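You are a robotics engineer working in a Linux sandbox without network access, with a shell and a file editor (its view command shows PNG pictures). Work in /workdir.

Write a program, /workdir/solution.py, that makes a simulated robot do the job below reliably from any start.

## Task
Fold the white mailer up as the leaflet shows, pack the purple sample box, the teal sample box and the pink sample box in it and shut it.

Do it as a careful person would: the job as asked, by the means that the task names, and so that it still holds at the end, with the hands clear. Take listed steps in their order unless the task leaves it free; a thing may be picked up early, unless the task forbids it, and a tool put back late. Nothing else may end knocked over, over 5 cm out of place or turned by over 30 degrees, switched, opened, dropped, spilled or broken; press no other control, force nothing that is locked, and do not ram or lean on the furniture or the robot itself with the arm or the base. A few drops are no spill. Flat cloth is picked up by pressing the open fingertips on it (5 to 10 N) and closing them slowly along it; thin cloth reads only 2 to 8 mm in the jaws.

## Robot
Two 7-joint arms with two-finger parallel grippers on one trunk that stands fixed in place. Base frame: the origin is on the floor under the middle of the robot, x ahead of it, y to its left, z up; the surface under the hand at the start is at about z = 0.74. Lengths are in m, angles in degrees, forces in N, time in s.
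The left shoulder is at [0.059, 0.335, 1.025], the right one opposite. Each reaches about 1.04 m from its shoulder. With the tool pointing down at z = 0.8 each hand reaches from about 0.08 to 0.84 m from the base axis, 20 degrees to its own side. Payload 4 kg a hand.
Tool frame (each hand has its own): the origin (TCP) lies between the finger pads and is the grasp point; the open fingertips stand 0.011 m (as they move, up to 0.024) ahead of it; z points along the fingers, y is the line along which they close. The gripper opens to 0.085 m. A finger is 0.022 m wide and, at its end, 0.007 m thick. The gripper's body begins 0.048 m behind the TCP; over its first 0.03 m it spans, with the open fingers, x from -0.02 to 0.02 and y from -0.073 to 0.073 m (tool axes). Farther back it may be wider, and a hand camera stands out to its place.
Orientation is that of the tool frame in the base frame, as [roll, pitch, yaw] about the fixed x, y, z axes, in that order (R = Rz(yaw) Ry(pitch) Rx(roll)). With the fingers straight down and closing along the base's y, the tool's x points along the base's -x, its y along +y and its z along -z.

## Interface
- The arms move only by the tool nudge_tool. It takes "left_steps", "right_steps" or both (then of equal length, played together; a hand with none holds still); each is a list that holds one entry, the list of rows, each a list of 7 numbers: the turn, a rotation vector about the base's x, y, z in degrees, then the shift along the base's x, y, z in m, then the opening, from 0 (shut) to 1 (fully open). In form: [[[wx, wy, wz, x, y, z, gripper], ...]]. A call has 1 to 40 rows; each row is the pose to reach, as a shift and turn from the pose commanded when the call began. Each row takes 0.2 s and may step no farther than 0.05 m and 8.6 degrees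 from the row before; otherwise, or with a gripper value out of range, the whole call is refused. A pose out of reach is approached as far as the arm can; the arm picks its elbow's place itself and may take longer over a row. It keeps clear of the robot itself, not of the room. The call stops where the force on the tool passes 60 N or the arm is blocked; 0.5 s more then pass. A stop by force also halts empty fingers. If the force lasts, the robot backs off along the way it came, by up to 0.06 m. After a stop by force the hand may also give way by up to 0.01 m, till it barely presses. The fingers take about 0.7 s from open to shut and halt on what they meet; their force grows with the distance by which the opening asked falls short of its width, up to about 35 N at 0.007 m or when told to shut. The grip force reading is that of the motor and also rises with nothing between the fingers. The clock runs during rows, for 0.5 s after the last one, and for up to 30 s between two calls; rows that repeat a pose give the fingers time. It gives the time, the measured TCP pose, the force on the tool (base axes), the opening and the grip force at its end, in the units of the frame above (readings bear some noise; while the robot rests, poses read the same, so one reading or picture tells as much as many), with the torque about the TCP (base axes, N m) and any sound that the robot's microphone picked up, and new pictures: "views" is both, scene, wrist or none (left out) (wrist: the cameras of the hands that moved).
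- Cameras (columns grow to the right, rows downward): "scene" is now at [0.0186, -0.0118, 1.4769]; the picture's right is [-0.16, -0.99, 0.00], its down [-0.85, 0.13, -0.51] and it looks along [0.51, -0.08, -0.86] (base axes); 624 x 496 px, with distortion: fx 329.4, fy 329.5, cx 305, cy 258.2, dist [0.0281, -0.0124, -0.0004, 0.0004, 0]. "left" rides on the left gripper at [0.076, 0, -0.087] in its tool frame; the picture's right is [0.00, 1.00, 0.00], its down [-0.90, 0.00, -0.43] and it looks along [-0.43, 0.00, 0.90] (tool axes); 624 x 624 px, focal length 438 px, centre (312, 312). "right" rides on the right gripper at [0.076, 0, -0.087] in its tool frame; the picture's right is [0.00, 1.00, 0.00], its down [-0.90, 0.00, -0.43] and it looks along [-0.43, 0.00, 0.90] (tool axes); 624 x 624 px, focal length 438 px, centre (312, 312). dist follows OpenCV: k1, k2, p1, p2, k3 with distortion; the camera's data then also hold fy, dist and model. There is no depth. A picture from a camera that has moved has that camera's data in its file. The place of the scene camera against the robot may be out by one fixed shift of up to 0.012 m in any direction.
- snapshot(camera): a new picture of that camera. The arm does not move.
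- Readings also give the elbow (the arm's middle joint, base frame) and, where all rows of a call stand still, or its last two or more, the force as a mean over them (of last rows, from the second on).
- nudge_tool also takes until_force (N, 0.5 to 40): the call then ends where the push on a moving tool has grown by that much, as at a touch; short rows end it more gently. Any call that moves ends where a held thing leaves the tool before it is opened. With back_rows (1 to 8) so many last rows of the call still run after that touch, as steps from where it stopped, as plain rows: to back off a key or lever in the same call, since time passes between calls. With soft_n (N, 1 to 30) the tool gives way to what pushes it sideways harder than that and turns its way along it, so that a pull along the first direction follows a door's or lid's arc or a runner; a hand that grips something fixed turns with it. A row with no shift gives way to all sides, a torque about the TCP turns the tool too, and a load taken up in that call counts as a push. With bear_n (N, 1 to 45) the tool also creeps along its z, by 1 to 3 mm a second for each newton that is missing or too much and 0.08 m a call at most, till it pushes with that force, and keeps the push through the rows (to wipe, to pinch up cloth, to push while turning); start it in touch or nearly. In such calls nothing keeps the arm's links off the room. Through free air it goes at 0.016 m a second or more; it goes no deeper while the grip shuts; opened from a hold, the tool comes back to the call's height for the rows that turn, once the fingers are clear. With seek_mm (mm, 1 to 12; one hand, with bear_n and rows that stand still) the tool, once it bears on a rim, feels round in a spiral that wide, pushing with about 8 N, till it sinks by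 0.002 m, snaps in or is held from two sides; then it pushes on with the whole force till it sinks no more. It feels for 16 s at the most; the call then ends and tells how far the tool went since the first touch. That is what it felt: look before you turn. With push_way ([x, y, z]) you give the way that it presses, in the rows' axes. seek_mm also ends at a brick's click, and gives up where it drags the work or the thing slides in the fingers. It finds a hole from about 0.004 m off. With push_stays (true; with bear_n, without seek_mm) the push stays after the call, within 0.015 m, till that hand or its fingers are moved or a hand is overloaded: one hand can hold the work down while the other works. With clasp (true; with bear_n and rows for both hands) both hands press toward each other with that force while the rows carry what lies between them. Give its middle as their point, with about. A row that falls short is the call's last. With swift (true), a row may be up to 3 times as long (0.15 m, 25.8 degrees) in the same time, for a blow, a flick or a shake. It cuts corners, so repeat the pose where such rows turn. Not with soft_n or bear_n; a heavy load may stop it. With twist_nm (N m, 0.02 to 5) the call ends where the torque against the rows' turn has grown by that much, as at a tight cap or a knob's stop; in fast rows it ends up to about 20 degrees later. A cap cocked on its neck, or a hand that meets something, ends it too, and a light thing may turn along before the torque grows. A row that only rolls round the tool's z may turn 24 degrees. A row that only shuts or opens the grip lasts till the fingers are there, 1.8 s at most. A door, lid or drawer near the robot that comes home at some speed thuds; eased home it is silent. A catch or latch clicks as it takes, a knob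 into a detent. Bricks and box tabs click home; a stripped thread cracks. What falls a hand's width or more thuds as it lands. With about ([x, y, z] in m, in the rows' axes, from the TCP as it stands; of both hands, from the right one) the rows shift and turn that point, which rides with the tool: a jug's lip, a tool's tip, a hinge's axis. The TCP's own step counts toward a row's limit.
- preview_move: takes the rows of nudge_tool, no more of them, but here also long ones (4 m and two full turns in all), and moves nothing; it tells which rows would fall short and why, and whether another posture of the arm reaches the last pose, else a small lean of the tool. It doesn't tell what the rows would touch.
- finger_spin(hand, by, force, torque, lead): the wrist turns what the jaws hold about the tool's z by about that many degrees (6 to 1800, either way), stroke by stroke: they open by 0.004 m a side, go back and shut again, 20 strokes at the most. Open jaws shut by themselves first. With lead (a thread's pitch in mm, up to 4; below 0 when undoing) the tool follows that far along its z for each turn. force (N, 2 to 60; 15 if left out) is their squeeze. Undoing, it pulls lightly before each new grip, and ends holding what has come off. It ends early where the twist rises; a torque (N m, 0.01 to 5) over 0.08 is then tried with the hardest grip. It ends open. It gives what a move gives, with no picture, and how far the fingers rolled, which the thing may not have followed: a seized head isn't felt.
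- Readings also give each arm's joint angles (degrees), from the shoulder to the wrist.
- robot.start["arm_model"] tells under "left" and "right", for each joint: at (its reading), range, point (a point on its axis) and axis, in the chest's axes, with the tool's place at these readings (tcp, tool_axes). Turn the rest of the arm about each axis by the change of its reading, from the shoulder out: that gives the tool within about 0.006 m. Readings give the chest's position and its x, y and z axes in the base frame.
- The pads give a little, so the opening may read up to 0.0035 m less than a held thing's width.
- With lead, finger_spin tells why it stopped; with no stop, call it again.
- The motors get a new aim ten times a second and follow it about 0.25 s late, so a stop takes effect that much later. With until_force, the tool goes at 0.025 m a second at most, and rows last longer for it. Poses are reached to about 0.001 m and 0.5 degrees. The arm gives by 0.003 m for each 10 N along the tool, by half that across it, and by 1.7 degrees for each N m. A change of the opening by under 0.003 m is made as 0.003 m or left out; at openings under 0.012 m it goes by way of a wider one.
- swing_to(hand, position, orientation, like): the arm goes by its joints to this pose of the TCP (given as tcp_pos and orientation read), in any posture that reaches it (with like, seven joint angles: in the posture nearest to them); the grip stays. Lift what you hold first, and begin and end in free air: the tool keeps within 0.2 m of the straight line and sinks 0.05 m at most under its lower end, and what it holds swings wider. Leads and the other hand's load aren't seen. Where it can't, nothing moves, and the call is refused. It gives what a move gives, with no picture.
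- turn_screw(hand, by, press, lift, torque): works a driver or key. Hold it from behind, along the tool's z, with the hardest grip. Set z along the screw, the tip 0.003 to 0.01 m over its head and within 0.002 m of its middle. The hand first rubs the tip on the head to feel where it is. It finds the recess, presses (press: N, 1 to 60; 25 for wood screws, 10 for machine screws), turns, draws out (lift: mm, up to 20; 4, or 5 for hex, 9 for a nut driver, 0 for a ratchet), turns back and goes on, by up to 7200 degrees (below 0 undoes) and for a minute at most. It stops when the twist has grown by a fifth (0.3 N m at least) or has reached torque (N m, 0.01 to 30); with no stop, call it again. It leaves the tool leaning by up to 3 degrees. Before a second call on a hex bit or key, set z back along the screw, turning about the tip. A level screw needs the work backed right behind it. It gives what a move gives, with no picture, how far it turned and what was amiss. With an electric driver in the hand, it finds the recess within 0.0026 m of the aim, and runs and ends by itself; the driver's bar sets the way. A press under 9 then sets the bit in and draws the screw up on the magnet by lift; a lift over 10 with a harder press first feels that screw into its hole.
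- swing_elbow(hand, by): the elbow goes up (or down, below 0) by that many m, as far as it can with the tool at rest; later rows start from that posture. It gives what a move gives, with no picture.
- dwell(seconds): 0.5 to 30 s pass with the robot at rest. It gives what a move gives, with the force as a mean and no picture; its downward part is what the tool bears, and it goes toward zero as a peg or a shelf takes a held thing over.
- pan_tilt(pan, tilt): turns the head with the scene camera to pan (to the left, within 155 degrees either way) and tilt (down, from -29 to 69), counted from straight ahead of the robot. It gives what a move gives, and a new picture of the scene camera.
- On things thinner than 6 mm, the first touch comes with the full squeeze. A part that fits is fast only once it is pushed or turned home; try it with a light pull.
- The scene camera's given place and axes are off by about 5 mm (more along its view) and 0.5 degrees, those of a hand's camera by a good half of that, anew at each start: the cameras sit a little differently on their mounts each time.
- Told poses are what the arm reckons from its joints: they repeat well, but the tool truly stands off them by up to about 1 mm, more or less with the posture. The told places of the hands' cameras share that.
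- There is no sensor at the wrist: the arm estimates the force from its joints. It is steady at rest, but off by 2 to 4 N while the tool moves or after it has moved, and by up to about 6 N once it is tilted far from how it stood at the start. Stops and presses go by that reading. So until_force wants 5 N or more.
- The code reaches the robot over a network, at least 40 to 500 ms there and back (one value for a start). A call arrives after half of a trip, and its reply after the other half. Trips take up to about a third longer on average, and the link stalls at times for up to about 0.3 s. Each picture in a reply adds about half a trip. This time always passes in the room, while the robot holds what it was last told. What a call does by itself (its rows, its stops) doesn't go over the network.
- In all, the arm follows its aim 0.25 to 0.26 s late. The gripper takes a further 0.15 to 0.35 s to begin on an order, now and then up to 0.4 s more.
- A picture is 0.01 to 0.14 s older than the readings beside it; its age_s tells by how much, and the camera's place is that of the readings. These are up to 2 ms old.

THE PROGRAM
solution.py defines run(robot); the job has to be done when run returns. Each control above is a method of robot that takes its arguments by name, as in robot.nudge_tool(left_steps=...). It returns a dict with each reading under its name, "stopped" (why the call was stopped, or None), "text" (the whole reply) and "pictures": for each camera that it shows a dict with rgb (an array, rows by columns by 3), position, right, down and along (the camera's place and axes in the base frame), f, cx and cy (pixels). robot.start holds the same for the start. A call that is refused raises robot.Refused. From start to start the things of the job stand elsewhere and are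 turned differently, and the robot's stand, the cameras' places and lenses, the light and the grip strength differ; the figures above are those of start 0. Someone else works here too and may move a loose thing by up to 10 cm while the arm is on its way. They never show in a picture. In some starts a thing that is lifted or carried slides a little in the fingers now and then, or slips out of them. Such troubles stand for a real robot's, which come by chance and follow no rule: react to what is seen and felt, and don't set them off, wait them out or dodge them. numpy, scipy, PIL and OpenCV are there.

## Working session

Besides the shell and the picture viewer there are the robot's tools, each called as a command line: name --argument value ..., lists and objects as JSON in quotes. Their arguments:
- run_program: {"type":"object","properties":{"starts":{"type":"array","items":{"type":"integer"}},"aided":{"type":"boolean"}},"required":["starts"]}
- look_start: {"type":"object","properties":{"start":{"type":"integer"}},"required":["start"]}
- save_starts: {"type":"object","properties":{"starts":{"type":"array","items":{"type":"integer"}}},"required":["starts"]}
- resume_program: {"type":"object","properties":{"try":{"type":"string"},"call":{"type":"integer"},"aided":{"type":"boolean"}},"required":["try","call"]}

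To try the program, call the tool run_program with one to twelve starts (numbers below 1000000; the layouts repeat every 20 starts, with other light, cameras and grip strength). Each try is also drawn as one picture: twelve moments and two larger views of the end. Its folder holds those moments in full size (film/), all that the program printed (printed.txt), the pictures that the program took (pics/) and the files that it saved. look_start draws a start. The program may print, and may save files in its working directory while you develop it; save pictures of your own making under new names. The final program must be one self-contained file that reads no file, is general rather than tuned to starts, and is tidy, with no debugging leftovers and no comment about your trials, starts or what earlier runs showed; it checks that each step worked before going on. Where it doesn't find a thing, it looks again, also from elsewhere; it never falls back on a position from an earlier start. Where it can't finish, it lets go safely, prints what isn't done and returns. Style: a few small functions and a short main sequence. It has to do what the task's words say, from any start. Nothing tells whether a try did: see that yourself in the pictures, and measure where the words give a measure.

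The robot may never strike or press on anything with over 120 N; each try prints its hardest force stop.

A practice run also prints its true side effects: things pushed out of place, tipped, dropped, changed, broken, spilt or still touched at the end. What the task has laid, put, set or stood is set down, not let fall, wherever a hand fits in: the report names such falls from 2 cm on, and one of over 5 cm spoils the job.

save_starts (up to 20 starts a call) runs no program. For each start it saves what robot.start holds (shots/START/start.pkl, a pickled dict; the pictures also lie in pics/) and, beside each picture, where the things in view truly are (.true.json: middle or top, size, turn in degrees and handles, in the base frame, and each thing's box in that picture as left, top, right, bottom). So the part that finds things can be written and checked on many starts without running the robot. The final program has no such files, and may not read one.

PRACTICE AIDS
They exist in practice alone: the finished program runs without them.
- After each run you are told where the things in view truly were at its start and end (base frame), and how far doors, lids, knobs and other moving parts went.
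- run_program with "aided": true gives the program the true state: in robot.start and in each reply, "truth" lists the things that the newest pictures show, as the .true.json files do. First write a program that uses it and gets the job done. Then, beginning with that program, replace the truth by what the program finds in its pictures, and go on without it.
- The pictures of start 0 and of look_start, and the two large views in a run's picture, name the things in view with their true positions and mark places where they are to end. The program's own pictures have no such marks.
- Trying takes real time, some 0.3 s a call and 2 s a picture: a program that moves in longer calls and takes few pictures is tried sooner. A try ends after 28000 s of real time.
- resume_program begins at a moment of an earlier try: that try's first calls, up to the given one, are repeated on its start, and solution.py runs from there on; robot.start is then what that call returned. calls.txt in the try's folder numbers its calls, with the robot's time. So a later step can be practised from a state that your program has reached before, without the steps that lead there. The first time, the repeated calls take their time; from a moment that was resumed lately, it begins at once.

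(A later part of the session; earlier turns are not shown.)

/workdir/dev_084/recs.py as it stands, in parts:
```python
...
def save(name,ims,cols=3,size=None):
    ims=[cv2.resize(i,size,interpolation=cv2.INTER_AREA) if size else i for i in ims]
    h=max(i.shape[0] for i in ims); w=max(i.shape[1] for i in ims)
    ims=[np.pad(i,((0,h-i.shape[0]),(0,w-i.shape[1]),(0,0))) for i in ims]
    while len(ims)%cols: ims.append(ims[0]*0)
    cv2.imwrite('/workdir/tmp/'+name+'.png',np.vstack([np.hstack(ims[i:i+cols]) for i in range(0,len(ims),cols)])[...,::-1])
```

View /tmp/check0.png

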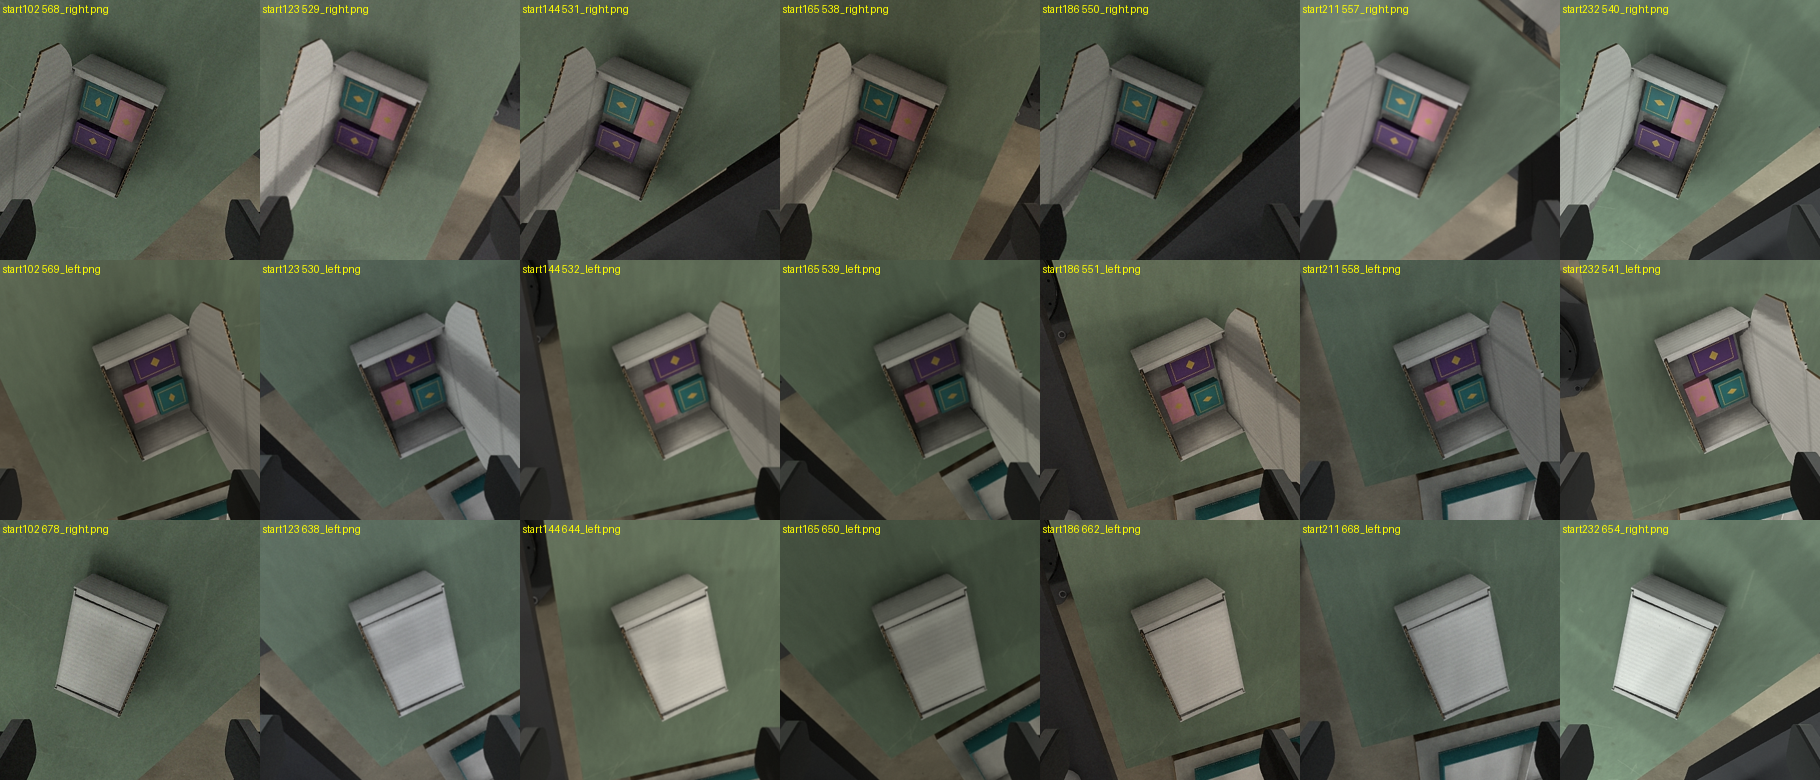

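View /tmp/check1.png

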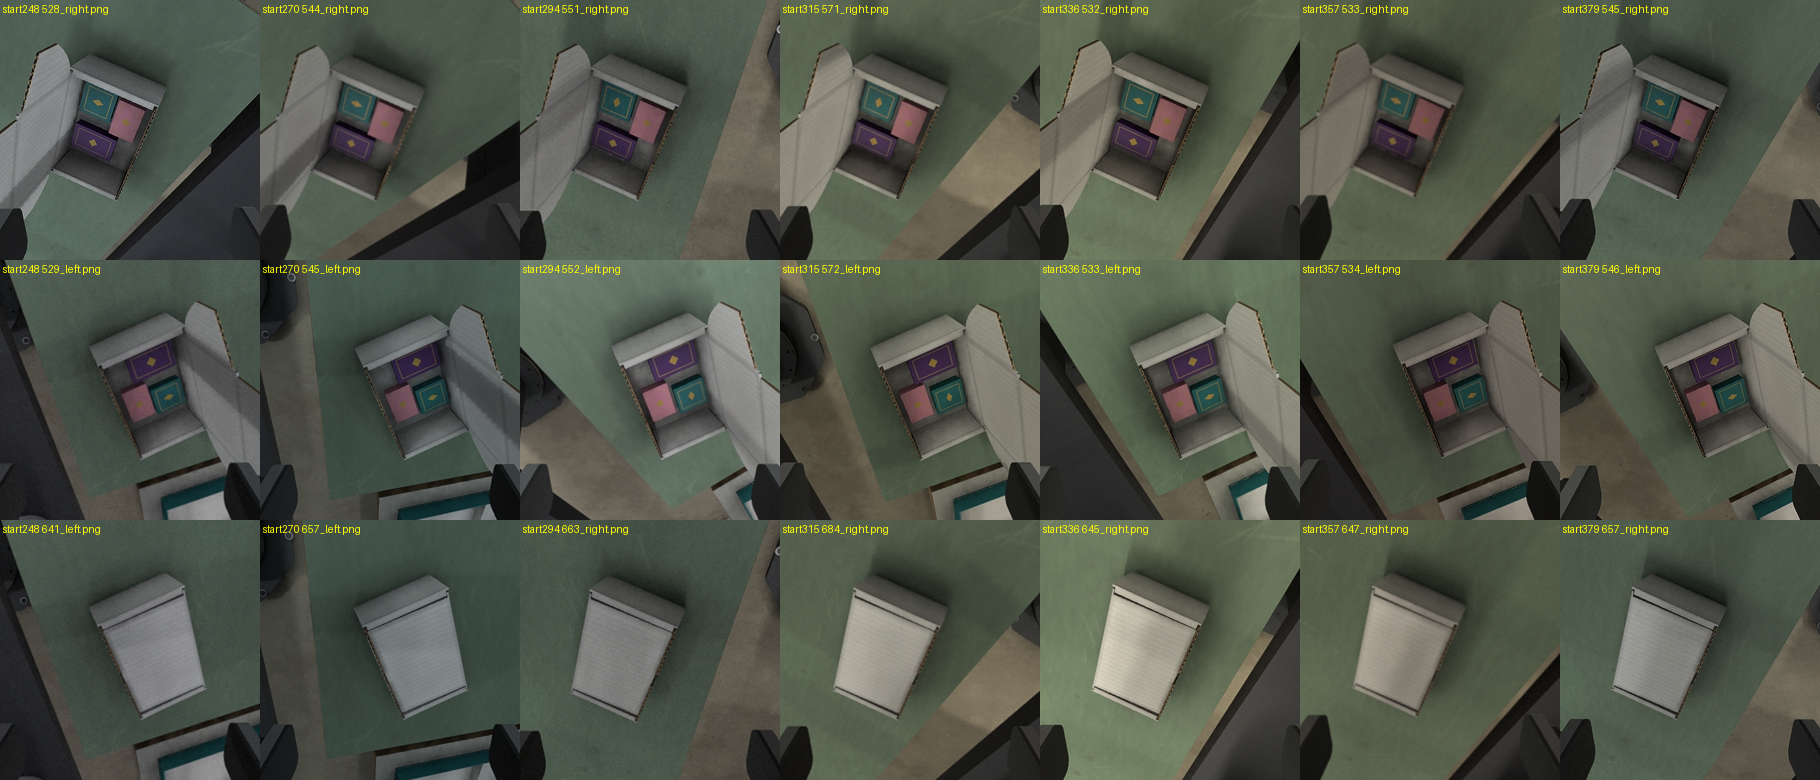

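run_program --starts '[400,421,447,469,493,518]'

```text
start 400: the program ran to its end; ended at 1618 s after 601 calls; force stops 0; side effects: none; picture: runs/086_start400/film.png
truly, at the start (base frame, m): white mailer middle [0.348, -0.003, 0.741], turned -114.0 degrees; purple sample box middle [0.557, 0.227, 0.748], turned -35.0 degrees; white mailer inside top [0.352, -0.005, 0.743], turned -114.0 degrees; teal sample box middle [0.587, 0.12, 0.748], turned 122.0 degrees; pink sample box middle [0.464, -0.257, 0.748], turned -82.0 degrees; white mailer left inner wall middle [0.426, 0.169, 0.741], turned to 0.0 degrees (shut 90.0, open 0.0); white mailer left wall top middle [0.412, 0.138, 0.741], turned to 0.0 degrees (shut 90.0, open 0.0); white mailer left outer wall middle [0.398, 0.106, 0.741], turned to -0.0 degrees (shut 90.0, open 0.0); white mailer left back ear middle [0.472, 0.061, 0.741], turned to 0.0 degrees (shut 90.0, open 0.0); white mailer left front ear middle [0.314, 0.132, 0.741], turned to -0.0 degrees (shut 90.0, open 0.0); white mailer right lid wing middle [0.466, -0.167, 0.741], turned to 0.0 degrees (shut 90.0, open 0.0); white mailer left lid wing middle [0.549, 0.016, 0.741], turned to 0.0 degrees (shut 90.0, open 0.0); white mailer right back ear middle [0.382, -0.139, 0.741], turned to 0.0 degrees (shut 90.0, open 0.0); pinch roller middle [0.58, 0.48, 0.751], turned -90.0 degrees; white mailer lid middle [0.507, -0.075, 0.741], turned to -0.0 degrees (shut 90.0, open 0.0); white mailer back wall middle [0.429, -0.04, 0.741], turned to -0.0 degrees (shut 90.0, open 0.0)
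truly, at the end (base frame, m): white mailer middle [0.351, -0.005, 0.741], turned -112.0 degrees; white mailer right wall top middle [0.32, -0.085, 0.804], turned to 92.9 degrees (shut 90.0, open 0.0); white mailer left wall top middle [0.383, 0.074, 0.804], turned to 92.9 degrees (shut 90.0, open 0.0); white mailer right lid wing middle [0.325, -0.075, 0.779], turned to 96.8 degrees (shut 90.0, open 0.0); white mailer left lid wing middle [0.379, 0.062, 0.78], turned to 99.7 degrees (shut 90.0, open 0.0); white mailer right outer wall middle [0.319, -0.088, 0.773], turned to 89.6 degrees (shut 90.0, open 0.0); white mailer left outer wall middle [0.384, 0.077, 0.773], turned to 89.6 degrees (shut 90.0, open 0.0); white mailer right inner wall middle [0.321, -0.081, 0.773], turned to 86.4 degrees (shut 90.0, open 0.0); white mailer left inner wall middle [0.381, 0.07, 0.773], turned to 86.4 degrees (shut 90.0, open 0.0); white mailer lid middle [0.352, -0.006, 0.802], turned to 91.5 degrees (shut 90.0, open 0.0); white mailer front wall middle [0.298, 0.015, 0.773], turned to 89.5 degrees (shut 90.0, open 0.0); white mailer tuck flap middle [0.301, 0.014, 0.772], turned to 88.1 degrees (shut 90.0, open 0.0); white mailer back wall middle [0.404, -0.026, 0.773], turned to 90.6 degrees (shut 90.0, open 0.0)
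truly, parts that move: white mailer left inner wall turns from 90 (shut) to 0 (open) degrees: 0 at the start, 0 to 108.6 on the way, 86.4 at the end; white mailer left wall top turns from 90 (shut) to 0 (open) degrees: 0 at the start, -0.8 to 98.9 on the way, 92.9 at the end; white mailer left outer wall turns from 90 (shut) to 0 (open) degrees: -0 at the start, -0.1 to 90.5 on the way, 89.6 at the end; white mailer left back ear turns from 90 (shut) to 0 (open) degrees: 0 at the start, -2.1 to 141.2 on the way, 89.5 at the end; white mailer left front ear turns from 90 (shut) to 0 (open) degrees: -0 at the start, -34.9 to 152.3 on the way, 89.5 at the end; white mailer right lid wing turns from 90 (shut) to 0 (open) degrees: 0 at the start, -1.4 to 167.3 on the way, 96.8 at the end; white mailer left lid wing turns from 90 (shut) to 0 (open) degrees: 0 at the start, 0 to 170.9 on the way, 99.7 at the end; white mailer right back ear turns from 90 (shut) to 0 (open) degrees: 0 at the start, -1.3 to 142.1 on the way, 89.5 at the end
The mailer is folded, packed and shut.

start 421: the program ran to its end; ended at 1496 s after 594 calls; force stops 0; side effects: bath box was pushed out of place; picture: runs/086_start421/film.png
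truly, at the start (base frame, m): white mailer middle [0.356, -0.096, 0.741], turned -65.0 degrees; purple sample box middle [0.385, 0.192, 0.748], turned 107.0 degrees; white mailer inside top [0.359, -0.094, 0.743], turned -65.0 degrees; teal sample box middle [0.554, 0.202, 0.748], turned -73.0 degrees; pink sample box middle [0.583, -0.208, 0.748], turned 21.0 degrees; white mailer right inner wall middle [0.437, -0.267, 0.741], turned to 0.0 degrees (shut 90.0, open 0.0); white mailer right wall top middle [0.422, -0.236, 0.741], turned to 0.0 degrees (shut 90.0, open 0.0); white mailer right outer wall middle [0.407, -0.205, 0.741], turned to -0.0 degrees (shut 90.0, open 0.0); white mailer right back ear middle [0.481, -0.158, 0.741], turned to 0.0 degrees (shut 90.0, open 0.0); white mailer right front ear middle [0.325, -0.233, 0.741], turned to -0.0 degrees (shut 90.0, open 0.0); white mailer right lid wing middle [0.557, -0.112, 0.741], turned to 0.0 degrees (shut 90.0, open 0.0); white mailer left lid wing middle [0.471, 0.069, 0.741], turned to 0.0 degrees (shut 90.0, open 0.0); white mailer back wall middle [0.435, -0.058, 0.741], turned to -0.0 degrees (shut 90.0, open 0.0); teal box middle [0.49, -0.47, 0.758], turned -90.0 degrees; white mailer left back ear middle [0.387, 0.04, 0.741], turned to 0.0 degrees (shut 90.0, open 0.0); white mailer front wall middle [0.277, -0.134, 0.741], turned to 0.0 degrees (shut 90.0, open 0.0)
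truly, at the end (base frame, m): white mailer middle [0.349, -0.094, 0.741], turned -69.0 degrees; purple sample box middle [0.35, -0.051, 0.751], turned -159.0 degrees; white mailer inside top [0.353, -0.093, 0.743], turned -69.0 degrees; teal sample box middle [0.385, -0.115, 0.751], turned -68.0 degrees; pink sample box middle [0.449, -0.321, 0.748], turned 58.0 degrees; white mailer left lid wing middle [0.366, 0.02, 0.86], turned to 0.1 degrees (shut 90.0, open 0.0); white mailer right lid wing middle [0.438, -0.167, 0.86], turned to 0.1 degrees (shut 90.0, open 0.0); white mailer left wall top middle [0.318, -0.015, 0.804], turned to 93.0 degrees (shut 90.0, open 0.0); white mailer right wall top middle [0.38, -0.174, 0.804], turned to 93.4 degrees (shut 90.0, open 0.0); white mailer tuck flap middle [0.402, -0.074, 0.942], turned to 0.9 degrees (shut 90.0, open 0.0); white mailer left outer wall middle [0.317, -0.011, 0.773], turned to 89.6 degrees (shut 90.0, open 0.0); white mailer right outer wall middle [0.381, -0.177, 0.773], turned to 89.6 degrees (shut 90.0, open 0.0); white mailer right front ear middle [0.35, -0.185, 0.772], turned to 89.5 degrees (shut 90.0, open 0.0); white mailer left inner wall middle [0.32, -0.018, 0.773], turned to 86.4 degrees (shut 90.0, open 0.0); white mailer right inner wall middle [0.378, -0.17, 0.773], turned to 85.9 degrees (shut 90.0, open 0.0); white mailer right back ear middle [0.409, -0.162, 0.772], turned to 89.5 degrees (shut 90.0, open 0.0)
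truly, parts that move: white mailer right inner wall turns from 90 (shut) to 0 (open) degrees: 0 at the start, 0 to 109.6 on the way, 85.9 at the end; white mailer right wall top turns from 90 (shut) to 0 (open) degrees: 0 at the start, -0.5 to 98.9 on the way, 93.4 at the end; white mailer right outer wall turns from 90 (shut) to 0 (open) degrees: -0 at the start, -0.1 to 90.4 on the way, 89.6 at the end; white mailer right back ear turns from 90 (shut) to 0 (open) degrees: 0 at the start, -1.9 to 142.1 on the way, 89.5 at the end; white mailer right front ear turns from 90 (shut) to 0 (open) degrees: -0 at the start, -35.4 to 153.4 on the way, 89.5 at the end; white mailer right lid wing turns from 90 (shut) to 0 (open) degrees: 0 at the start, 0 to 0.2 on the way, 0.1 at the end; white mailer left lid wing turns from 90 (shut) to 0 (open) degrees: 0 at the start, 0 to 0.2 on the way, 0.1 at the end; white mailer back wall turns from 90 (shut) to 0 (open) degrees: -0 at the start, -0.1 to 92.4 on the way, 89.3 at the end
pack pink was cut short: it is not between the fingers
pack pink was cut short: it is not between the fingers
pack pink was cut short: it is not between the fingers
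pack pink was cut short: it is not between the fingers
pack pink was cut short: it is not between the fingers
Not done, the mailer is not shut (packed: purple, teal): pack pink did not work

start 447: the program ran to its end; ended at 1479 s after 580 calls; force stops 0; side effects: none; picture: runs/086_start447/film.png
truly, at the start (base frame, m): white mailer middle [0.333, 0.095, 0.741], turned -98.0 degrees; purple sample box middle [0.532, 0.258, 0.748], turned -173.0 degrees; white mailer inside top [0.337, 0.095, 0.743], turned -98.0 degrees; teal sample box middle [0.523, 0.412, 0.748], turned -178.0 degrees; pink sample box middle [0.436, -0.136, 0.748], turned 8.0 degrees; white mailer right lid wing middle [0.491, -0.029, 0.741], turned to 0.0 degrees (shut 90.0, open 0.0); white mailer right back ear middle [0.402, -0.026, 0.741], turned to 0.0 degrees (shut 90.0, open 0.0); white mailer lid middle [0.505, 0.07, 0.741], turned to -0.0 degrees (shut 90.0, open 0.0); white mailer back wall middle [0.42, 0.082, 0.741], turned to -0.0 degrees (shut 90.0, open 0.0); white mailer right outer wall middle [0.315, -0.023, 0.741], turned to -0.0 degrees (shut 90.0, open 0.0); white mailer right wall top middle [0.31, -0.058, 0.741], turned to 0.0 degrees (shut 90.0, open 0.0); white mailer tuck flap middle [0.587, 0.058, 0.741], turned to -0.0 degrees (shut 90.0, open 0.0); white mailer right inner wall middle [0.305, -0.092, 0.741], turned to 0.0 degrees (shut 90.0, open 0.0); white mailer left inner wall middle [0.361, 0.283, 0.741], turned to 0.0 degrees (shut 90.0, open 0.0); white mailer left wall top middle [0.356, 0.249, 0.741], turned to 0.0 degrees (shut 90.0, open 0.0); white mailer left back ear middle [0.435, 0.191, 0.741], turned to 0.0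 degrees (shut 90.0, open 0.0)
truly, at the end (base frame, m): white mailer middle [0.344, 0.103, 0.741], turned -95.0 degrees; white mailer right wall top middle [0.337, 0.018, 0.804], turned to 92.9 degrees (shut 90.0, open 0.0); white mailer left wall top middle [0.352, 0.188, 0.804], turned to 93.3 degrees (shut 90.0, open 0.0); white mailer right lid wing middle [0.339, 0.029, 0.779], turned to 97.2 degrees (shut 90.0, open 0.0); white mailer left lid wing middle [0.352, 0.176, 0.78], turned to 99.1 degrees (shut 90.0, open 0.0); white mailer right outer wall middle [0.337, 0.015, 0.773], turned to 89.6 degrees (shut 90.0, open 0.0); white mailer left outer wall middle [0.352, 0.192, 0.773], turned to 89.6 degrees (shut 90.0, open 0.0); white mailer right inner wall middle [0.337, 0.022, 0.773], turned to 86.5 degrees (shut 90.0, open 0.0); white mailer left inner wall middle [0.351, 0.184, 0.773], turned to 86.1 degrees (shut 90.0, open 0.0); white mailer lid middle [0.345, 0.103, 0.803], turned to 91.5 degrees (shut 90.0, open 0.0); white mailer front wall middle [0.288, 0.108, 0.773], turned to 89.6 degrees (shut 90.0, open 0.0); white mailer tuck flap middle [0.291, 0.108, 0.772], turned to 88.1 degrees (shut 90.0, open 0.0); white mailer back wall middle [0.4, 0.098, 0.773], turned to 90.6 degrees (shut 90.0, open 0.0)
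truly, parts that move: white mailer right lid wing turns from 90 (shut) to 0 (open) degrees: 0 at the start, -1.4 to 168.4 on the way, 97.2 at the end; white mailer right back ear turns from 90 (shut) to 0 (open) degrees: 0 at the start, -1.3 to 140.7 on the way, 89.5 at the end; white mailer lid turns from 90 (shut) to 0 (open) degrees: -0 at the start, -6.6 to 91.5 on the way, 91.5 at the end; white mailer back wall turns from 90 (shut) to 0 (open) degrees: -0 at the start, -0 to 92.4 on the way, 90.6 at the end; white mailer right outer wall turns from 90 (shut) to 0 (open) degrees: -0 at the start, -0.1 to 90.5 on the way, 89.6 at the end; white mailer right wall top turns from 90 (shut) to 0 (open) degrees: 0 at the start, -0.5 to 98.3 on the way, 92.9 at the end; white mailer tuck flap turns from 90 (shut) to 0 (open) degrees: -0 at the start, -1.7 to 107 on the way, 88.1 at the end; white mailer right inner wall turns from 90 (shut) to 0 (open) degrees: 0 at the start, 0 to 98.3 on the way, 86.5 at the end
The mailer is folded, packed and shut.

start 469: the program ran to its end; ended at 1568 s after 601 calls; force stops 0; side effects: none; picture: runs/086_start469/film.png
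truly, at the start (base frame, m): white mailer middle [0.32, 0.041, 0.741], turned -96.0 degrees; purple sample box middle [0.499, 0.271, 0.748], turned 25.0 degrees; white mailer inside top [0.324, 0.041, 0.743], turned -96.0 degrees; teal sample box middle [0.601, 0.319, 0.748], turned 167.0 degrees; pink sample box middle [0.432, -0.197, 0.748], turned -87.0 degrees; white mailer right lid wing middle [0.483, -0.078, 0.741], turned to 0.0 degrees (shut 90.0, open 0.0); white mailer tuck flap middle [0.576, 0.013, 0.741], turned to -0.0 degrees (shut 90.0, open 0.0); white mailer lid middle [0.494, 0.022, 0.741], turned to -0.0 degrees (shut 90.0, open 0.0); white mailer right back ear middle [0.394, -0.078, 0.741], turned to 0.0 degrees (shut 90.0, open 0.0); white mailer back wall middle [0.408, 0.032, 0.741], turned to -0.0 degrees (shut 90.0, open 0.0); pinch roller middle [0.58, 0.58, 0.751], turned -90.0 degrees; white mailer left lid wing middle [0.505, 0.122, 0.741], turned to 0.0 degrees (shut 90.0, open 0.0); white mailer left inner wall middle [0.341, 0.229, 0.741], turned to 0.0 degrees (shut 90.0, open 0.0); roller bush middle [0.5, 0.62, 0.745], turned -90.0 degrees; post cap middle [0.655, 0.565, 0.748], turned 90.0 degrees; white mailer right outer wall middle [0.307, -0.078, 0.741], turned to -0.0 degrees (shut 90.0, open 0.0)
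truly, at the end (base frame, m): white mailer middle [0.344, 0.06, 0.741], turned -96.0 degrees; white mailer left wall top middle [0.353, 0.145, 0.804], turned to 92.9 degrees (shut 90.0, open 0.0); white mailer right wall top middle [0.335, -0.025, 0.804], turned to 92.3 degrees (shut 90.0, open 0.0); white mailer left lid wing middle [0.353, 0.133, 0.78], turned to 99.1 degrees (shut 90.0, open 0.0); white mailer right lid wing middle [0.338, -0.014, 0.78], turned to 96.6 degrees (shut 90.0, open 0.0); white mailer left outer wall middle [0.353, 0.148, 0.773], turned to 89.6 degrees (shut 90.0, open 0.0); white mailer right outer wall middle [0.335, -0.028, 0.773], turned to 89.6 degrees (shut 90.0, open 0.0); white mailer left inner wall middle [0.352, 0.141, 0.773], turned to 86.4 degrees (shut 90.0, open 0.0); white mailer right inner wall middle [0.336, -0.021, 0.773], turned to 87.0 degrees (shut 90.0, open 0.0); white mailer lid middle [0.345, 0.06, 0.803], turned to 91.5 degrees (shut 90.0, open 0.0); white mailer front wall middle [0.288, 0.066, 0.773], turned to 89.6 degrees (shut 90.0, open 0.0); white mailer tuck flap middle [0.291, 0.066, 0.773], turned to 88.0 degrees (shut 90.0, open 0.0); white mailer back wall middle [0.4, 0.054, 0.773], turned to 90.4 degrees (shut 90.0, open 0.0)
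truly, parts that move: white mailer right lid wing turns from 90 (shut) to 0 (open) degrees: 0 at the start, -1.4 to 167.7 on the way, 96.6 at the end; white mailer tuck flap turns from 90 (shut) to 0 (open) degrees: -0 at the start, -2 to 105.9 on the way, 88 at the end; white mailer lid turns from 90 (shut) to 0 (open) degrees: -0 at the start, -5.7 to 91.5 on the way, 91.5 at the end; white mailer right back ear turns from 90 (shut) to 0 (open) degrees: 0 at the start, -1.3 to 139.8 on the way, 89.5 at the end; white mailer back wall turns from 90 (shut) to 0 (open) degrees: -0 at the start, -0 to 92.4 on the way, 90.4 at the end; white mailer left lid wing turns from 90 (shut) to 0 (open) degrees: 0 at the start, 0 to 171 on the way, 99.1 at the end; white mailer left inner wall turns from 90 (shut) to 0 (open) degrees: 0 at the start, 0 to 106.6 on the way, 86.4 at the end; white mailer right outer wall turns from 90 (shut) to 0 (open) degrees: -0 at the start, -0.1 to 90.6 on the way, 89.6 at the end
The mailer is folded, packed and shut.

start 493: the program ran to its end; ended at 1514 s after 601 calls; force stops 0; side effects: none; picture: runs/086_start493/film.png
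truly, at the start (base frame, m): white mailer middle [0.432, 0.08, 0.741], turned -118.0 degrees; purple sample box middle [0.552, 0.341, 0.748], turned 146.0 degrees; white mailer inside top [0.436, 0.079, 0.743], turned -118.0 degrees; teal sample box middle [0.671, 0.213, 0.748], turned -44.0 degrees; pink sample box middle [0.66, -0.188, 0.748], turned 27.0 degrees; white mailer right back ear middle [0.457, -0.057, 0.741], turned to 0.0 degrees (shut 90.0, open 0.0); white mailer right outer wall middle [0.376, -0.025, 0.741], turned to -0.0 degrees (shut 90.0, open 0.0); white mailer right lid wing middle [0.539, -0.09, 0.741], turned to 0.0 degrees (shut 90.0, open 0.0); white mailer right wall top middle [0.359, -0.056, 0.741], turned to 0.0 degrees (shut 90.0, open 0.0); white mailer back wall middle [0.51, 0.039, 0.741], turned to -0.0 degrees (shut 90.0, open 0.0); white mailer right inner wall middle [0.343, -0.086, 0.741], turned to 0.0 degrees (shut 90.0, open 0.0); white mailer lid middle [0.586, -0.002, 0.741], turned to -0.0 degrees (shut 90.0, open 0.0); white mailer right front ear middle [0.304, 0.024, 0.741], turned to -0.0 degrees (shut 90.0, open 0.0); white mailer front wall middle [0.355, 0.122, 0.741], turned to 0.0 degrees (shut 90.0, open 0.0); white mailer tuck flap middle [0.659, -0.041, 0.741], turned to -0.0 degrees (shut 90.0, open 0.0); white mailer left back ear middle [0.561, 0.137, 0.741], turned to 0.0 degrees (shut 90.0, open 0.0)
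truly, at the end (base frame, m): white mailer right wall top middle [0.397, 0.008, 0.804], turned to 92.1 degrees (shut 90.0, open 0.0); white mailer left wall top middle [0.469, 0.162, 0.804], turned to 93.5 degrees (shut 90.0, open 0.0); white mailer right lid wing middle [0.402, 0.017, 0.779], turned to 95.4 degrees (shut 90.0, open 0.0); white mailer left lid wing middle [0.465, 0.151, 0.78], turned to 99.9 degrees (shut 90.0, open 0.0); white mailer right outer wall middle [0.395, 0.005, 0.773], turned to 89.6 degrees (shut 90.0, open 0.0); white mailer left outer wall middle [0.47, 0.166, 0.773], turned to 89.6 degrees (shut 90.0, open 0.0); white mailer right inner wall middle [0.398, 0.012, 0.773], turned to 87.3 degrees (shut 90.0, open 0.0); white mailer left inner wall middle [0.467, 0.159, 0.773], turned to 85.8 degrees (shut 90.0, open 0.0); white mailer lid middle [0.433, 0.085, 0.802], turned to 91.5 degrees (shut 90.0, open 0.0); white mailer front wall middle [0.381, 0.109, 0.773], turned to 89.5 degrees (shut 90.0, open 0.0); white mailer tuck flap middle [0.384, 0.108, 0.772], turned to 88.1 degrees (shut 90.0, open 0.0); white mailer back wall middle [0.484, 0.062, 0.773], turned to 90.6 degrees (shut 90.0, open 0.0)
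truly, parts that move: white mailer right back ear turns from 90 (shut) to 0 (open) degrees: 0 at the start, -1.3 to 139 on the way, 89.5 at the end; white mailer right outer wall turns from 90 (shut) to 0 (open) degrees: -0 at the start, -0.1 to 90.7 on the way, 89.6 at the end; white mailer right lid wing turns from 90 (shut) to 0 (open) degrees: 0 at the start, -1.4 to 165.9 on the way, 95.4 at the end; white mailer right wall top turns from 90 (shut) to 0 (open) degrees: 0 at the start, -0.5 to 95.5 on the way, 92.1 at the end; white mailer back wall turns from 90 (shut) to 0 (open) degrees: -0 at the start, -0.1 to 92.5 on the way, 90.6 at the end; white mailer right inner wall turns from 90 (shut) to 0 (open) degrees: 0 at the start, 0 to 110.2 on the way, 87.3 at the end; white mailer lid turns from 90 (shut) to 0 (open) degrees: -0 at the start, -6.2 to 91.5 on the way, 91.5 at the end; white mailer right front ear turns from 90 (shut) to 0 (open) degrees: -0 at the start, -29.2 to 156.8 on the way, 89.5 at the end
The mailer is folded, packed and shut.

start 518: the program ran to its end; ended at 1566 s after 599 calls; force stops 0; side effects: none; picture: runs/086_start518/film.png
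truly, at the start (base frame, m): white mailer middle [0.312, 0.056, 0.741], turned -94.0 degrees; purple sample box middle [0.479, 0.264, 0.748], turned 115.0 degrees; white mailer inside top [0.316, 0.056, 0.743], turned -94.0 degrees; teal sample box middle [0.616, 0.3, 0.748], turned -155.0 degrees; pink sample box middle [0.539, -0.146, 0.748], turned -22.0 degrees; pinch roller middle [0.58, 0.48, 0.751], turned -90.0 degrees; post cap middle [0.655, 0.465, 0.748], turned 90.0 degrees; roller bush middle [0.5, 0.52, 0.745], turned -90.0 degrees; white mailer right lid wing middle [0.479, -0.057, 0.741], turned to 0.0 degrees (shut 90.0, open 0.0); white mailer right back ear middle [0.39, -0.06, 0.741], turned to 0.0 degrees (shut 90.0, open 0.0); white mailer left lid wing middle [0.493, 0.143, 0.741], turned to 0.0 degrees (shut 90.0, open 0.0); tape guide middle [0.665, 0.515, 0.76], turned -90.0 degrees; white mailer lid middle [0.486, 0.043, 0.741], turned to -0.0 degrees (shut 90.0, open 0.0); post cap middle [0.71, 0.465, 0.748], turned 90.0 degrees; drive roller middle [0.58, 0.565, 0.751], turned -90.0 degrees; white mailer left back ear middle [0.406, 0.16, 0.741], turned to 0.0 degrees (shut 90.0, open 0.0)
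truly, at the end (base frame, m): white mailer right wall top middle [0.339, -0.019, 0.804], turned to 93.1 degrees (shut 90.0, open 0.0); white mailer left wall top middle [0.348, 0.151, 0.804], turned to 92.8 degrees (shut 90.0, open 0.0); white mailer right lid wing middle [0.341, -0.009, 0.78], turned to 96.6 degrees (shut 90.0, open 0.0); white mailer left lid wing middle [0.349, 0.139, 0.78], turned to 98.0 degrees (shut 90.0, open 0.0); white mailer right outer wall middle [0.338, -0.023, 0.773], turned to 89.6 degrees (shut 90.0, open 0.0); white mailer left outer wall middle [0.348, 0.154, 0.773], turned to 89.6 degrees (shut 90.0, open 0.0); white mailer right inner wall middle [0.339, -0.016, 0.773], turned to 86.2 degrees (shut 90.0, open 0.0); white mailer left inner wall middle [0.347, 0.147, 0.773], turned to 86.6 degrees (shut 90.0, open 0.0); white mailer lid middle [0.344, 0.066, 0.803], turned to 91.5 degrees (shut 90.0, open 0.0); white mailer tuck flap middle [0.29, 0.069, 0.773], turned to 88.0 degrees (shut 90.0, open 0.0); white mailer front wall middle [0.286, 0.069, 0.773], turned to 89.6 degrees (shut 90.0, open 0.0); white mailer back wall middle [0.399, 0.063, 0.773], turned to 90.3 degrees (shut 90.0, open 0.0)
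truly, parts that move: white mailer right lid wing turns from 90 (shut) to 0 (open) degrees: 0 at the start, -1.4 to 167.5 on the way, 96.6 at the end; white mailer right back ear turns from 90 (shut) to 0 (open) degrees: 0 at the start, -1.3 to 142.7 on the way, 89.5 at the end; white mailer left lid wing turns from 90 (shut) to 0 (open) degrees: 0 at the start, 0 to 170.4 on the way, 98 at the end; white mailer lid turns from 90 (shut) to 0 (open) degrees: -0 at the start, -5.8 to 91.5 on the way, 91.5 at the end; white mailer left back ear turns from 90 (shut) to 0 (open) degrees: 0 at the start, -1.9 to 143.1 on the way, 89.5 at the end; white mailer left inner wall turns from 90 (shut) to 0 (open) degrees: 0 at the start, 0 to 110.4 on the way, 86.6 at the end; white mailer back wall turns from 90 (shut) to 0 (open) degrees: -0 at the start, -0 to 92.4 on the way, 90.3 at the end; white mailer right outer wall turns from 90 (shut) to 0 (open) degrees: -0 at the start, -0.1 to 90.5 on the way, 89.6 at the end
The mailer is folded, packed and shut.
```

View /workdir/runs/086_start421/film.png

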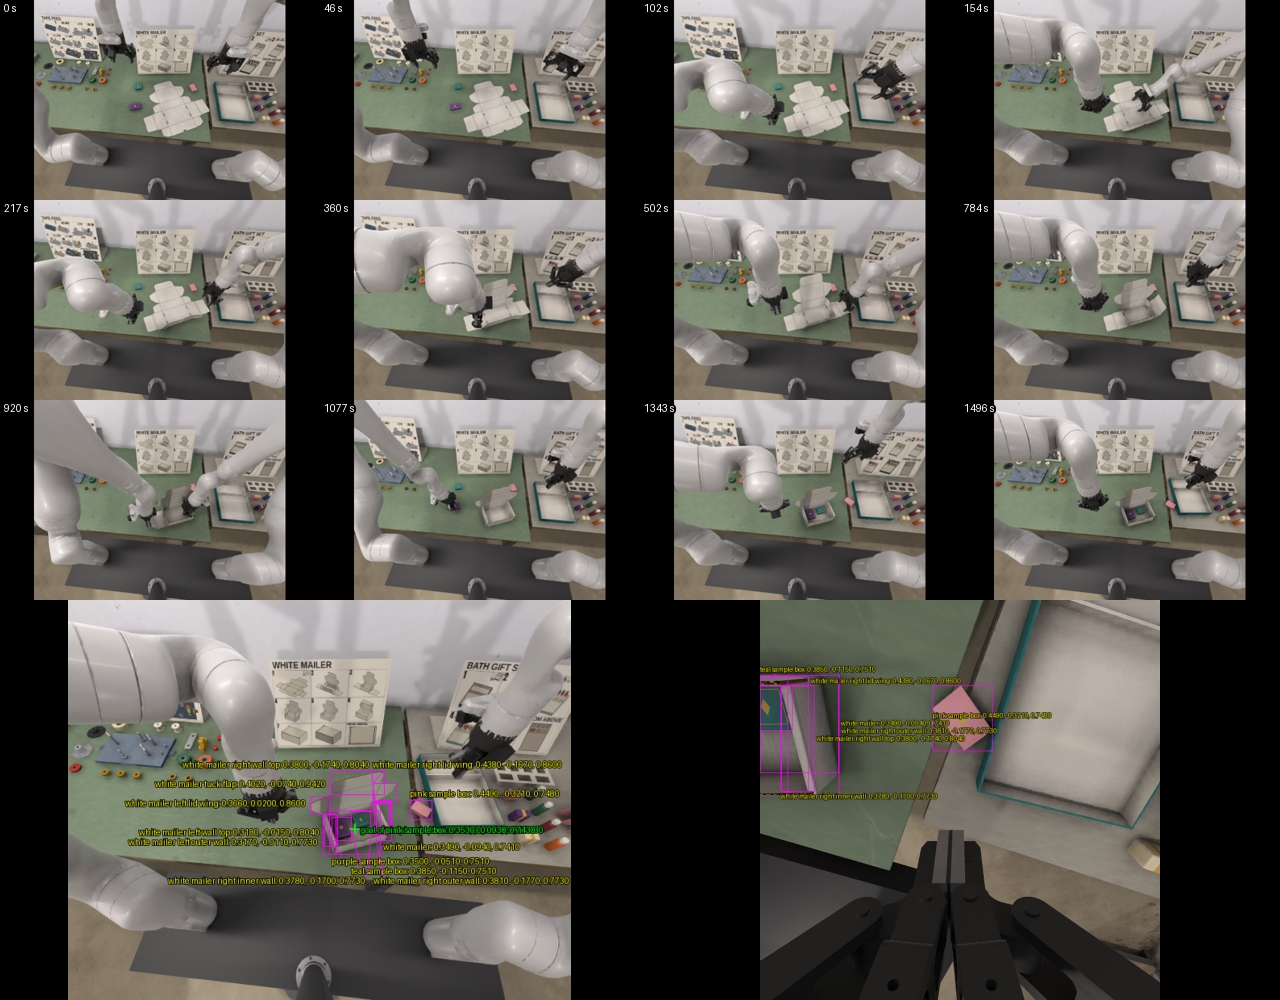

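```bash
cd /workdir && cat dev/w_samples.py; ls runs/086_start421/pics | grep png | tail -60 | tr '\n' ' '
```

```text
def flush(pictures, pose):
    """Whether each camera sees the dark slit along the far side of the lid, which a lid that stands up would hide."""
    turn, origin = rot(Z, pose[2]), vec(*pose[:2], TABLE)
    def slit(picture):
        far = -np.sign((picture.eye - origin) @ turn[:, 0])
        probes = np.array([[(far * x, y, 64) for y in range(-42, -20, 3)] for x in np.arange(72, 84.1, 0.5)])
        light = picture.read(probes @ turn.T + origin, picture.light)[0].mean(1)
        return light.min() < 0.8 * min(light[:light.argmin() + 1].max(), light[light.argmin():].max())
    return all(map(slit, pictures))


# ---------------------------------------------------------------- seeing the samples

class Sample(NamedTuple):
    size: tuple    # along the tray's x and y
    frame: tuple   # of the field inside the line that is printed on its top
    tint: complex  # how green + how brown * j
    target: tuple  # its place in the tray
    ahead: float   # how far in front of its middle it is gripped
    lean: float    # of the hand, to the front
    inward: float  # how far it is tilted as it is set down, to keep the outer finger off the wall


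SAMPLES = {
    'purple': Sample((45, 70), (30.7, 53.3), -0.48 - 0.25j, (-39, 16), 0, 15, 20),
    'teal': Sample((50, 50), (34, 37.4), 0.37 - 0.8j, (33, 26), 5, 15, 12),
    'pink': Sample((60, 40), (46, 27.3), -0.25 + 0.22j, (22, -24), 10, -4, 10),
}
THICK = 17
COMPASS = rot(Z, np.arange(0, 360, 10)[:, None])[:, :2, 0].T


def patches(picture, sample, whole):
    """Outlines of the patches that have a sample's colour: whole ones, or as parted by the printed line."""
    share = (picture.green + 1j * picture.brown) / sample.tint
    mask = np.uint8((share.real > 0.45) & (abs(share.imag) < 0.4 * share.real))
    for change in (cv2.MORPH_CLOSE, cv2.MORPH_OPEN) if whole else ():
        mask = cv2.morphologyEx(mask, change, np.ones((5, 5), np.uint8))
    outlines = cv2.findContours(mask, cv2.RETR_LIST, cv2.CHAIN_APPROX_SIMPLE)[0]
    return [outline[:, 0] for outline in outlines if cv2.contourArea(outline, True) < -400]


def fit_shape(picture, outline, points, turn, origin, firmness):
    """Misfit, place and yaw of a shape that fills an outline and stands on the plane of this frame, or near it."""
    lens, eye = picture.data, (picture.eye - origin) @ turn
    sight = vec(*(outline.mean(0) - (lens['cx'], lens['cy'])) / lens['f'], 1) @ picture.axes @ turn
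    depth = (THICK - eye[2]) / min(sight[2], -0.1)
    extent = (outline @ COMPASS).max(0) + 0.5
    def misfits(values):
        pixels = picture.pixels((points @ (rot([*values[3:5], 0], 1) @ rot(Z, values[5])).T + values[:3]) @ turn.T + origin)
        over = (extent - (pixels @ COMPASS).max(0)) * depth / lens['f']
        return np.r_[np.maximum(over, np.arcsinh(over)), values[2:5] * firmness]
    fits = [least_squares(misfits, [*(eye + depth * sight)[:2], 0, 0, 0, yaw], max_nfev=12) for yaw in (0, 45, 90, 135)]
    best = min(fits, key=lambda fit: fit.cost)
    return np.sqrt(np.mean(best.fun ** 2)), best.x[:3], best.x[5]


def sightings(pictures, sample, turn, origin, held=False):
    """Places and yaws at which a sample may be, the likeliest first.

    One that lies is known by its outline; one that is held by its print, as the fingers take on its colour.
    """
    layers = [(sample.frame, THICK)] if held else [(sample.size, THICK), (sample.size, 9), (vec(*sample.size) - 2.4, 0)]
    points = np.array([(x * size[0] / 2, y * size[1] / 2, z) for size, z in layers for x in (-1, 1) for y in (-1, 1)])
    fits = [fit_shape(picture, outline, points, turn, origin, vec(0.05, 0.3, 0.1) if held else 10)
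            for picture in pictures for outline in patches(picture, sample, not held)]
    return [fit[1:] for fit in sorted(fits, key=lambda fit: fit[0]) if fit[0] < (0.8 if held else 2)]
345_right.png 346_left.png 370_left.png 371_right.png 408_left.png 409_right.png 416_left.png 417_right.png 424_left.png 426_left.png 428_left.png 431_left.png 435_left.png 452_left.png 453_right.png 461_left.png 462_right.png 469_left.png 471_left.png 473_left.png 475_left.png 479_left.png 497_left.png 498_right.png 505_left.png 506_right.png 513_right.png 515_right.png 517_right.png 519_right.png 529_right.png 530_left.png 537_right.png 538_left.png 545_right.png 547_right.png 549_right.png 558_right.png 559_left.png 567_right.png 568_left.png 575_right.png 577_right.png 579_right.png 588_right.png 589_left.png 596_right.png 597_left.png 604_right.png 606_right.png 609_right.png 618_right.png 619_left.png 626_right.png 627_left.png 634_right.png 636_right.png 638_right.png 647_right.png 648_left.png 
```

```bash
cd /workdir && tail -150 runs/086_start421/calls.txt | cut -c1-170
```

```text
445 1220.7 s swing_to
446 1222.8 s nudge_tool
447 1228.0 s swing_to
448 1230.4 s nudge_tool
449 1232.9 s nudge_tool
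450 1233.1 s snapshot
451 1233.5 s snapshot
452 1235.4 s nudge_tool
453 1236.4 s swing_to
454 1238.1 s nudge_tool
455 1239.1 s swing_to
456 1244.1 s swing_to
457 1245.6 s nudge_tool
458 1245.8 s snapshot
459 1247.4 s nudge_tool
460 1247.6 s snapshot
461 1248.7 s nudge_tool
462 1248.9 s snapshot
463 1251.0 s nudge_tool
464 1251.2 s snapshot
465 1253.3 s nudge_tool
466 1255.6 s swing_to
467 1256.5 s nudge_tool
468 1261.0 s swing_to
469 1262.6 s nudge_tool
470 1270.5 s swing_to
471 1272.6 s nudge_tool
472 1275.4 s nudge_tool
473 1275.6 s snapshot
474 1276.0 s snapshot
475 1278.5 s nudge_tool
476 1283.8 s swing_to
477 1286.8 s nudge_tool
478 1288.5 s swing_to
479 1291.0 s nudge_tool
480 1294.0 s nudge_tool
481 1294.2 s snapshot
482 1294.6 s snapshot
483 1296.5 s nudge_tool
484 1297.6 s swing_to
485 1300.0 s nudge_tool
486 1301.2 s swing_to
487 1305.8 s swing_to
488 1307.3 s nudge_tool
489 1307.5 s snapshot
490 1309.0 s nudge_tool
491 1309.2 s snapshot
492 1310.2 s nudge_tool
493 1310.4 s snapshot
494 1312.5 s nudge_tool
495 1314.0 s nudge_tool
496 1318.5 s swing_to
497 1319.6 s nudge_tool
498 1321.7 s nudge_tool
499 1323.8 s swing_to
500 1325.8 s nudge_tool
501 1328.1 s nudge_tool
502 1328.3 s snapshot
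503 1328.6 s snapshot
504 1331.0 s nudge_tool
505 1336.3 s swing_to
506 1338.6 s nudge_tool
507 1340.3 s swing_to
508 1342.6 s nudge_tool
509 1345.6 s nudge_tool
510 1345.8 s snapshot
511 1346.2 s snapshot
512 1348.1 s nudge_tool
513 1349.2 s swing_to
514 1351.6 s nudge_tool
515 1352.8 s swing_to
516 1357.0 s swing_to
517 1358.5 s nudge_tool
518 1358.6 s snapshot
519 1360.1 s nudge_tool
520 1360.3 s snapshot
521 1361.4 s nudge_tool
522 1361.5 s snapshot
523 1363.6 s nudge_tool
524 1365.0 s nudge_tool
525 1369.5 s swing_to
526 1370.8 s nudge_tool
527 1372.9 s nudge_tool
528 1374.9 s swing_to
529 1377.0 s nudge_tool
530 1379.9 s nudge_tool
531 1380.0 s snapshot
532 1380.4 s snapshot
533 1382.9 s nudge_tool
534 1388.2 s swing_to
535 1391.2 s nudge_tool
536 1393.0 s swing_to
537 1395.4 s nudge_tool
538 1398.5 s nudge_tool
539 1398.7 s snapshot
540 1399.0 s snapshot
541 1401.0 s nudge_tool
542 1402.0 s swing_to
543 1404.4 s nudge_tool
544 1405.7 s swing_to
545 1409.7 s swing_to
546 1411.2 s nudge_tool
547 1411.3 s snapshot
548 1412.8 s nudge_tool
549 1413.0 s snapshot
550 1414.1 s nudge_tool
551 1414.3 s snapshot
552 1416.6 s nudge_tool
553 1417.4 s nudge_tool
554 1421.9 s swing_to
555 1423.3 s nudge_tool
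556 1425.5 s nudge_tool
557 1427.7 s swing_to
558 1429.7 s nudge_tool
559 1431.8 s nudge_tool
560 1432.0 s snapshot
561 1432.4 s snapshot
562 1435.0 s nudge_tool
563 1440.2 s swing_to
564 1442.6 s nudge_tool
565 1444.3 s swing_to
566 1447.3 s nudge_tool
567 1450.4 s nudge_tool
568 1450.5 s snapshot
569 1450.9 s snapshot
570 1453.6 s nudge_tool
571 1454.6 s swing_to
572 1457.1 s nudge_tool
573 1458.3 s swing_to
574 1462.1 s swing_to
575 1463.5 s nudge_tool
576 1463.7 s snapshot
577 1465.3 s nudge_tool
578 1465.5 s snapshot
579 1466.6 s nudge_tool
580 1466.8 s snapshot
581 1468.9 s nudge_tool
582 1469.8 s nudge_tool
583 1474.3 s swing_to
584 1475.7 s nudge_tool
585 1477.7 s nudge_tool
586 1479.8 s swing_to
587 1481.8 s nudge_tool
588 1484.1 s nudge_tool
589 1484.2 s snapshot
590 1484.6 s snapshot
591 1487.8 s nudge_tool
592 1492.2 s swing_to
593 1494.6 s nudge_tool
594 1496.2 s swing_to
```

```bash
cd /workdir && python3 - <<'EOF'
from PIL import Image, ImageDraw
names="505_left 506_right 513_right 515_right 517_right 519_right 529_right 537_right 545_right 547_right 549_right 558_right 575_right 579_right 604_right 609_right 634_right 638_right".split()
S=312
im=Image.new('RGB',(S*6,S*3))
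for i,n in enumerate(names):
    p=Image.open(f'runs/086_start421/pics/{n}.png').convert('RGB').resize((S,S))
    ImageDraw.Draw(p).text((3,3),n,fill=(255,255,0))
    im.paste(p,(S*(i%6),S*(i//6)))
im.save('/tmp/m421.png')
EOF
grep -n "^def \|^class " dev/c_steps.py dev/d_close.py dev/b_rig.py
```

```text
dev/c_steps.py:5:def park(g, role, hand=tool(90)):
dev/c_steps.py:17:def ready(g, hand=tool(90), holder=tool(90)):
dev/c_steps.py:22:def bear(g, role, force):
dev/c_steps.py:30:def pin(g, x, y, hand, gap, force):
dev/c_steps.py:38:def raise_hands(g):
dev/c_steps.py:46:def both_views(g, x, y, hand):
dev/c_steps.py:55:def side_views(g, y=-70):
dev/c_steps.py:61:def sight_blank(g):
dev/c_steps.py:76:def survey(g):
dev/c_steps.py:95:def look(g, expected):
dev/c_steps.py:113:def until(g, done, step, *details, **expected):
dev/c_steps.py:130:def pry(g, panel, edge, hand):
dev/c_steps.py:146:def room(g):
dev/c_steps.py:152:def make_room(g):
dev/c_steps.py:161:def raise_front(g):
dev/c_steps.py:170:def push_front(g, end=149, seconds=4):
dev/c_steps.py:182:def right_front(g):
dev/c_steps.py:187:def lift_back(g):
dev/c_steps.py:202:def hold_side(g, hand=tool(0)):
dev/c_steps.py:208:def push_back(g, end=144, seconds=5):
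dev/c_steps.py:221:def right_back(g):
dev/c_steps.py:236:def fold_ears(g):
dev/c_steps.py:250:def hold_floor(g):
dev/c_steps.py:256:def raise_side(g):
dev/c_steps.py:266:def on_inner_wall(outer, top, inner, x):
dev/c_steps.py:270:def on_ridge(top):
dev/c_steps.py:274:def crease_ridge(g):
dev/c_steps.py:287:def hold_back(g):
dev/c_steps.py:310:def rolling(outer, inner, slack=0):
dev/c_steps.py:320:def roll_over(g):
dev/c_steps.py:330:def pinch_wall(g):
dev/c_steps.py:348:def seat_tabs(g):
dev/c_steps.py:356:def roll_side(g):
dev/c_steps.py:371:def nearer_side(g, x, y):
dev/c_steps.py:378:def fold_tray(g):
dev/d_close.py:9:def on_table(g, pictures, sample):
dev/d_close.py:18:def seek(g, sample):
dev/d_close.py:29:def grips(sample, middle, yaw):
dev/d_close.py:36:def awkwardness(g, tip, hand):
dev/d_close.py:46:def take(g, sample):
dev/d_close.py:60:def check_hold(g, sample):
dev/d_close.py:65:def in_hand(g, sample):
dev/d_close.py:75:def let_down(g, lowest):
dev/d_close.py:87:def carry(g, sample, seat):
dev/d_close.py:107:def pack(g, name):
dev/d_close.py:124:def steady(g, hand):
dev/d_close.py:132:def behind_wing(bend):
dev/d_close.py:138:def fold_wing(g):
dev/d_close.py:146:def on_flap(lid, tuck, spot):
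dev/d_close.py:154:def crease_flap(g):
dev/d_close.py:166:def on_lid(lid):
dev/d_close.py:170:def crease_lid(g):
dev/d_close.py:178:def tuck_in(g):
dev/d_close.py:188:def press_lid(g):
dev/d_close.py:196:def shut(g):
dev/d_close.py:208:def run(robot):
dev/b_rig.py:9:class Arm:
dev/b_rig.py:53:class Rig:
```

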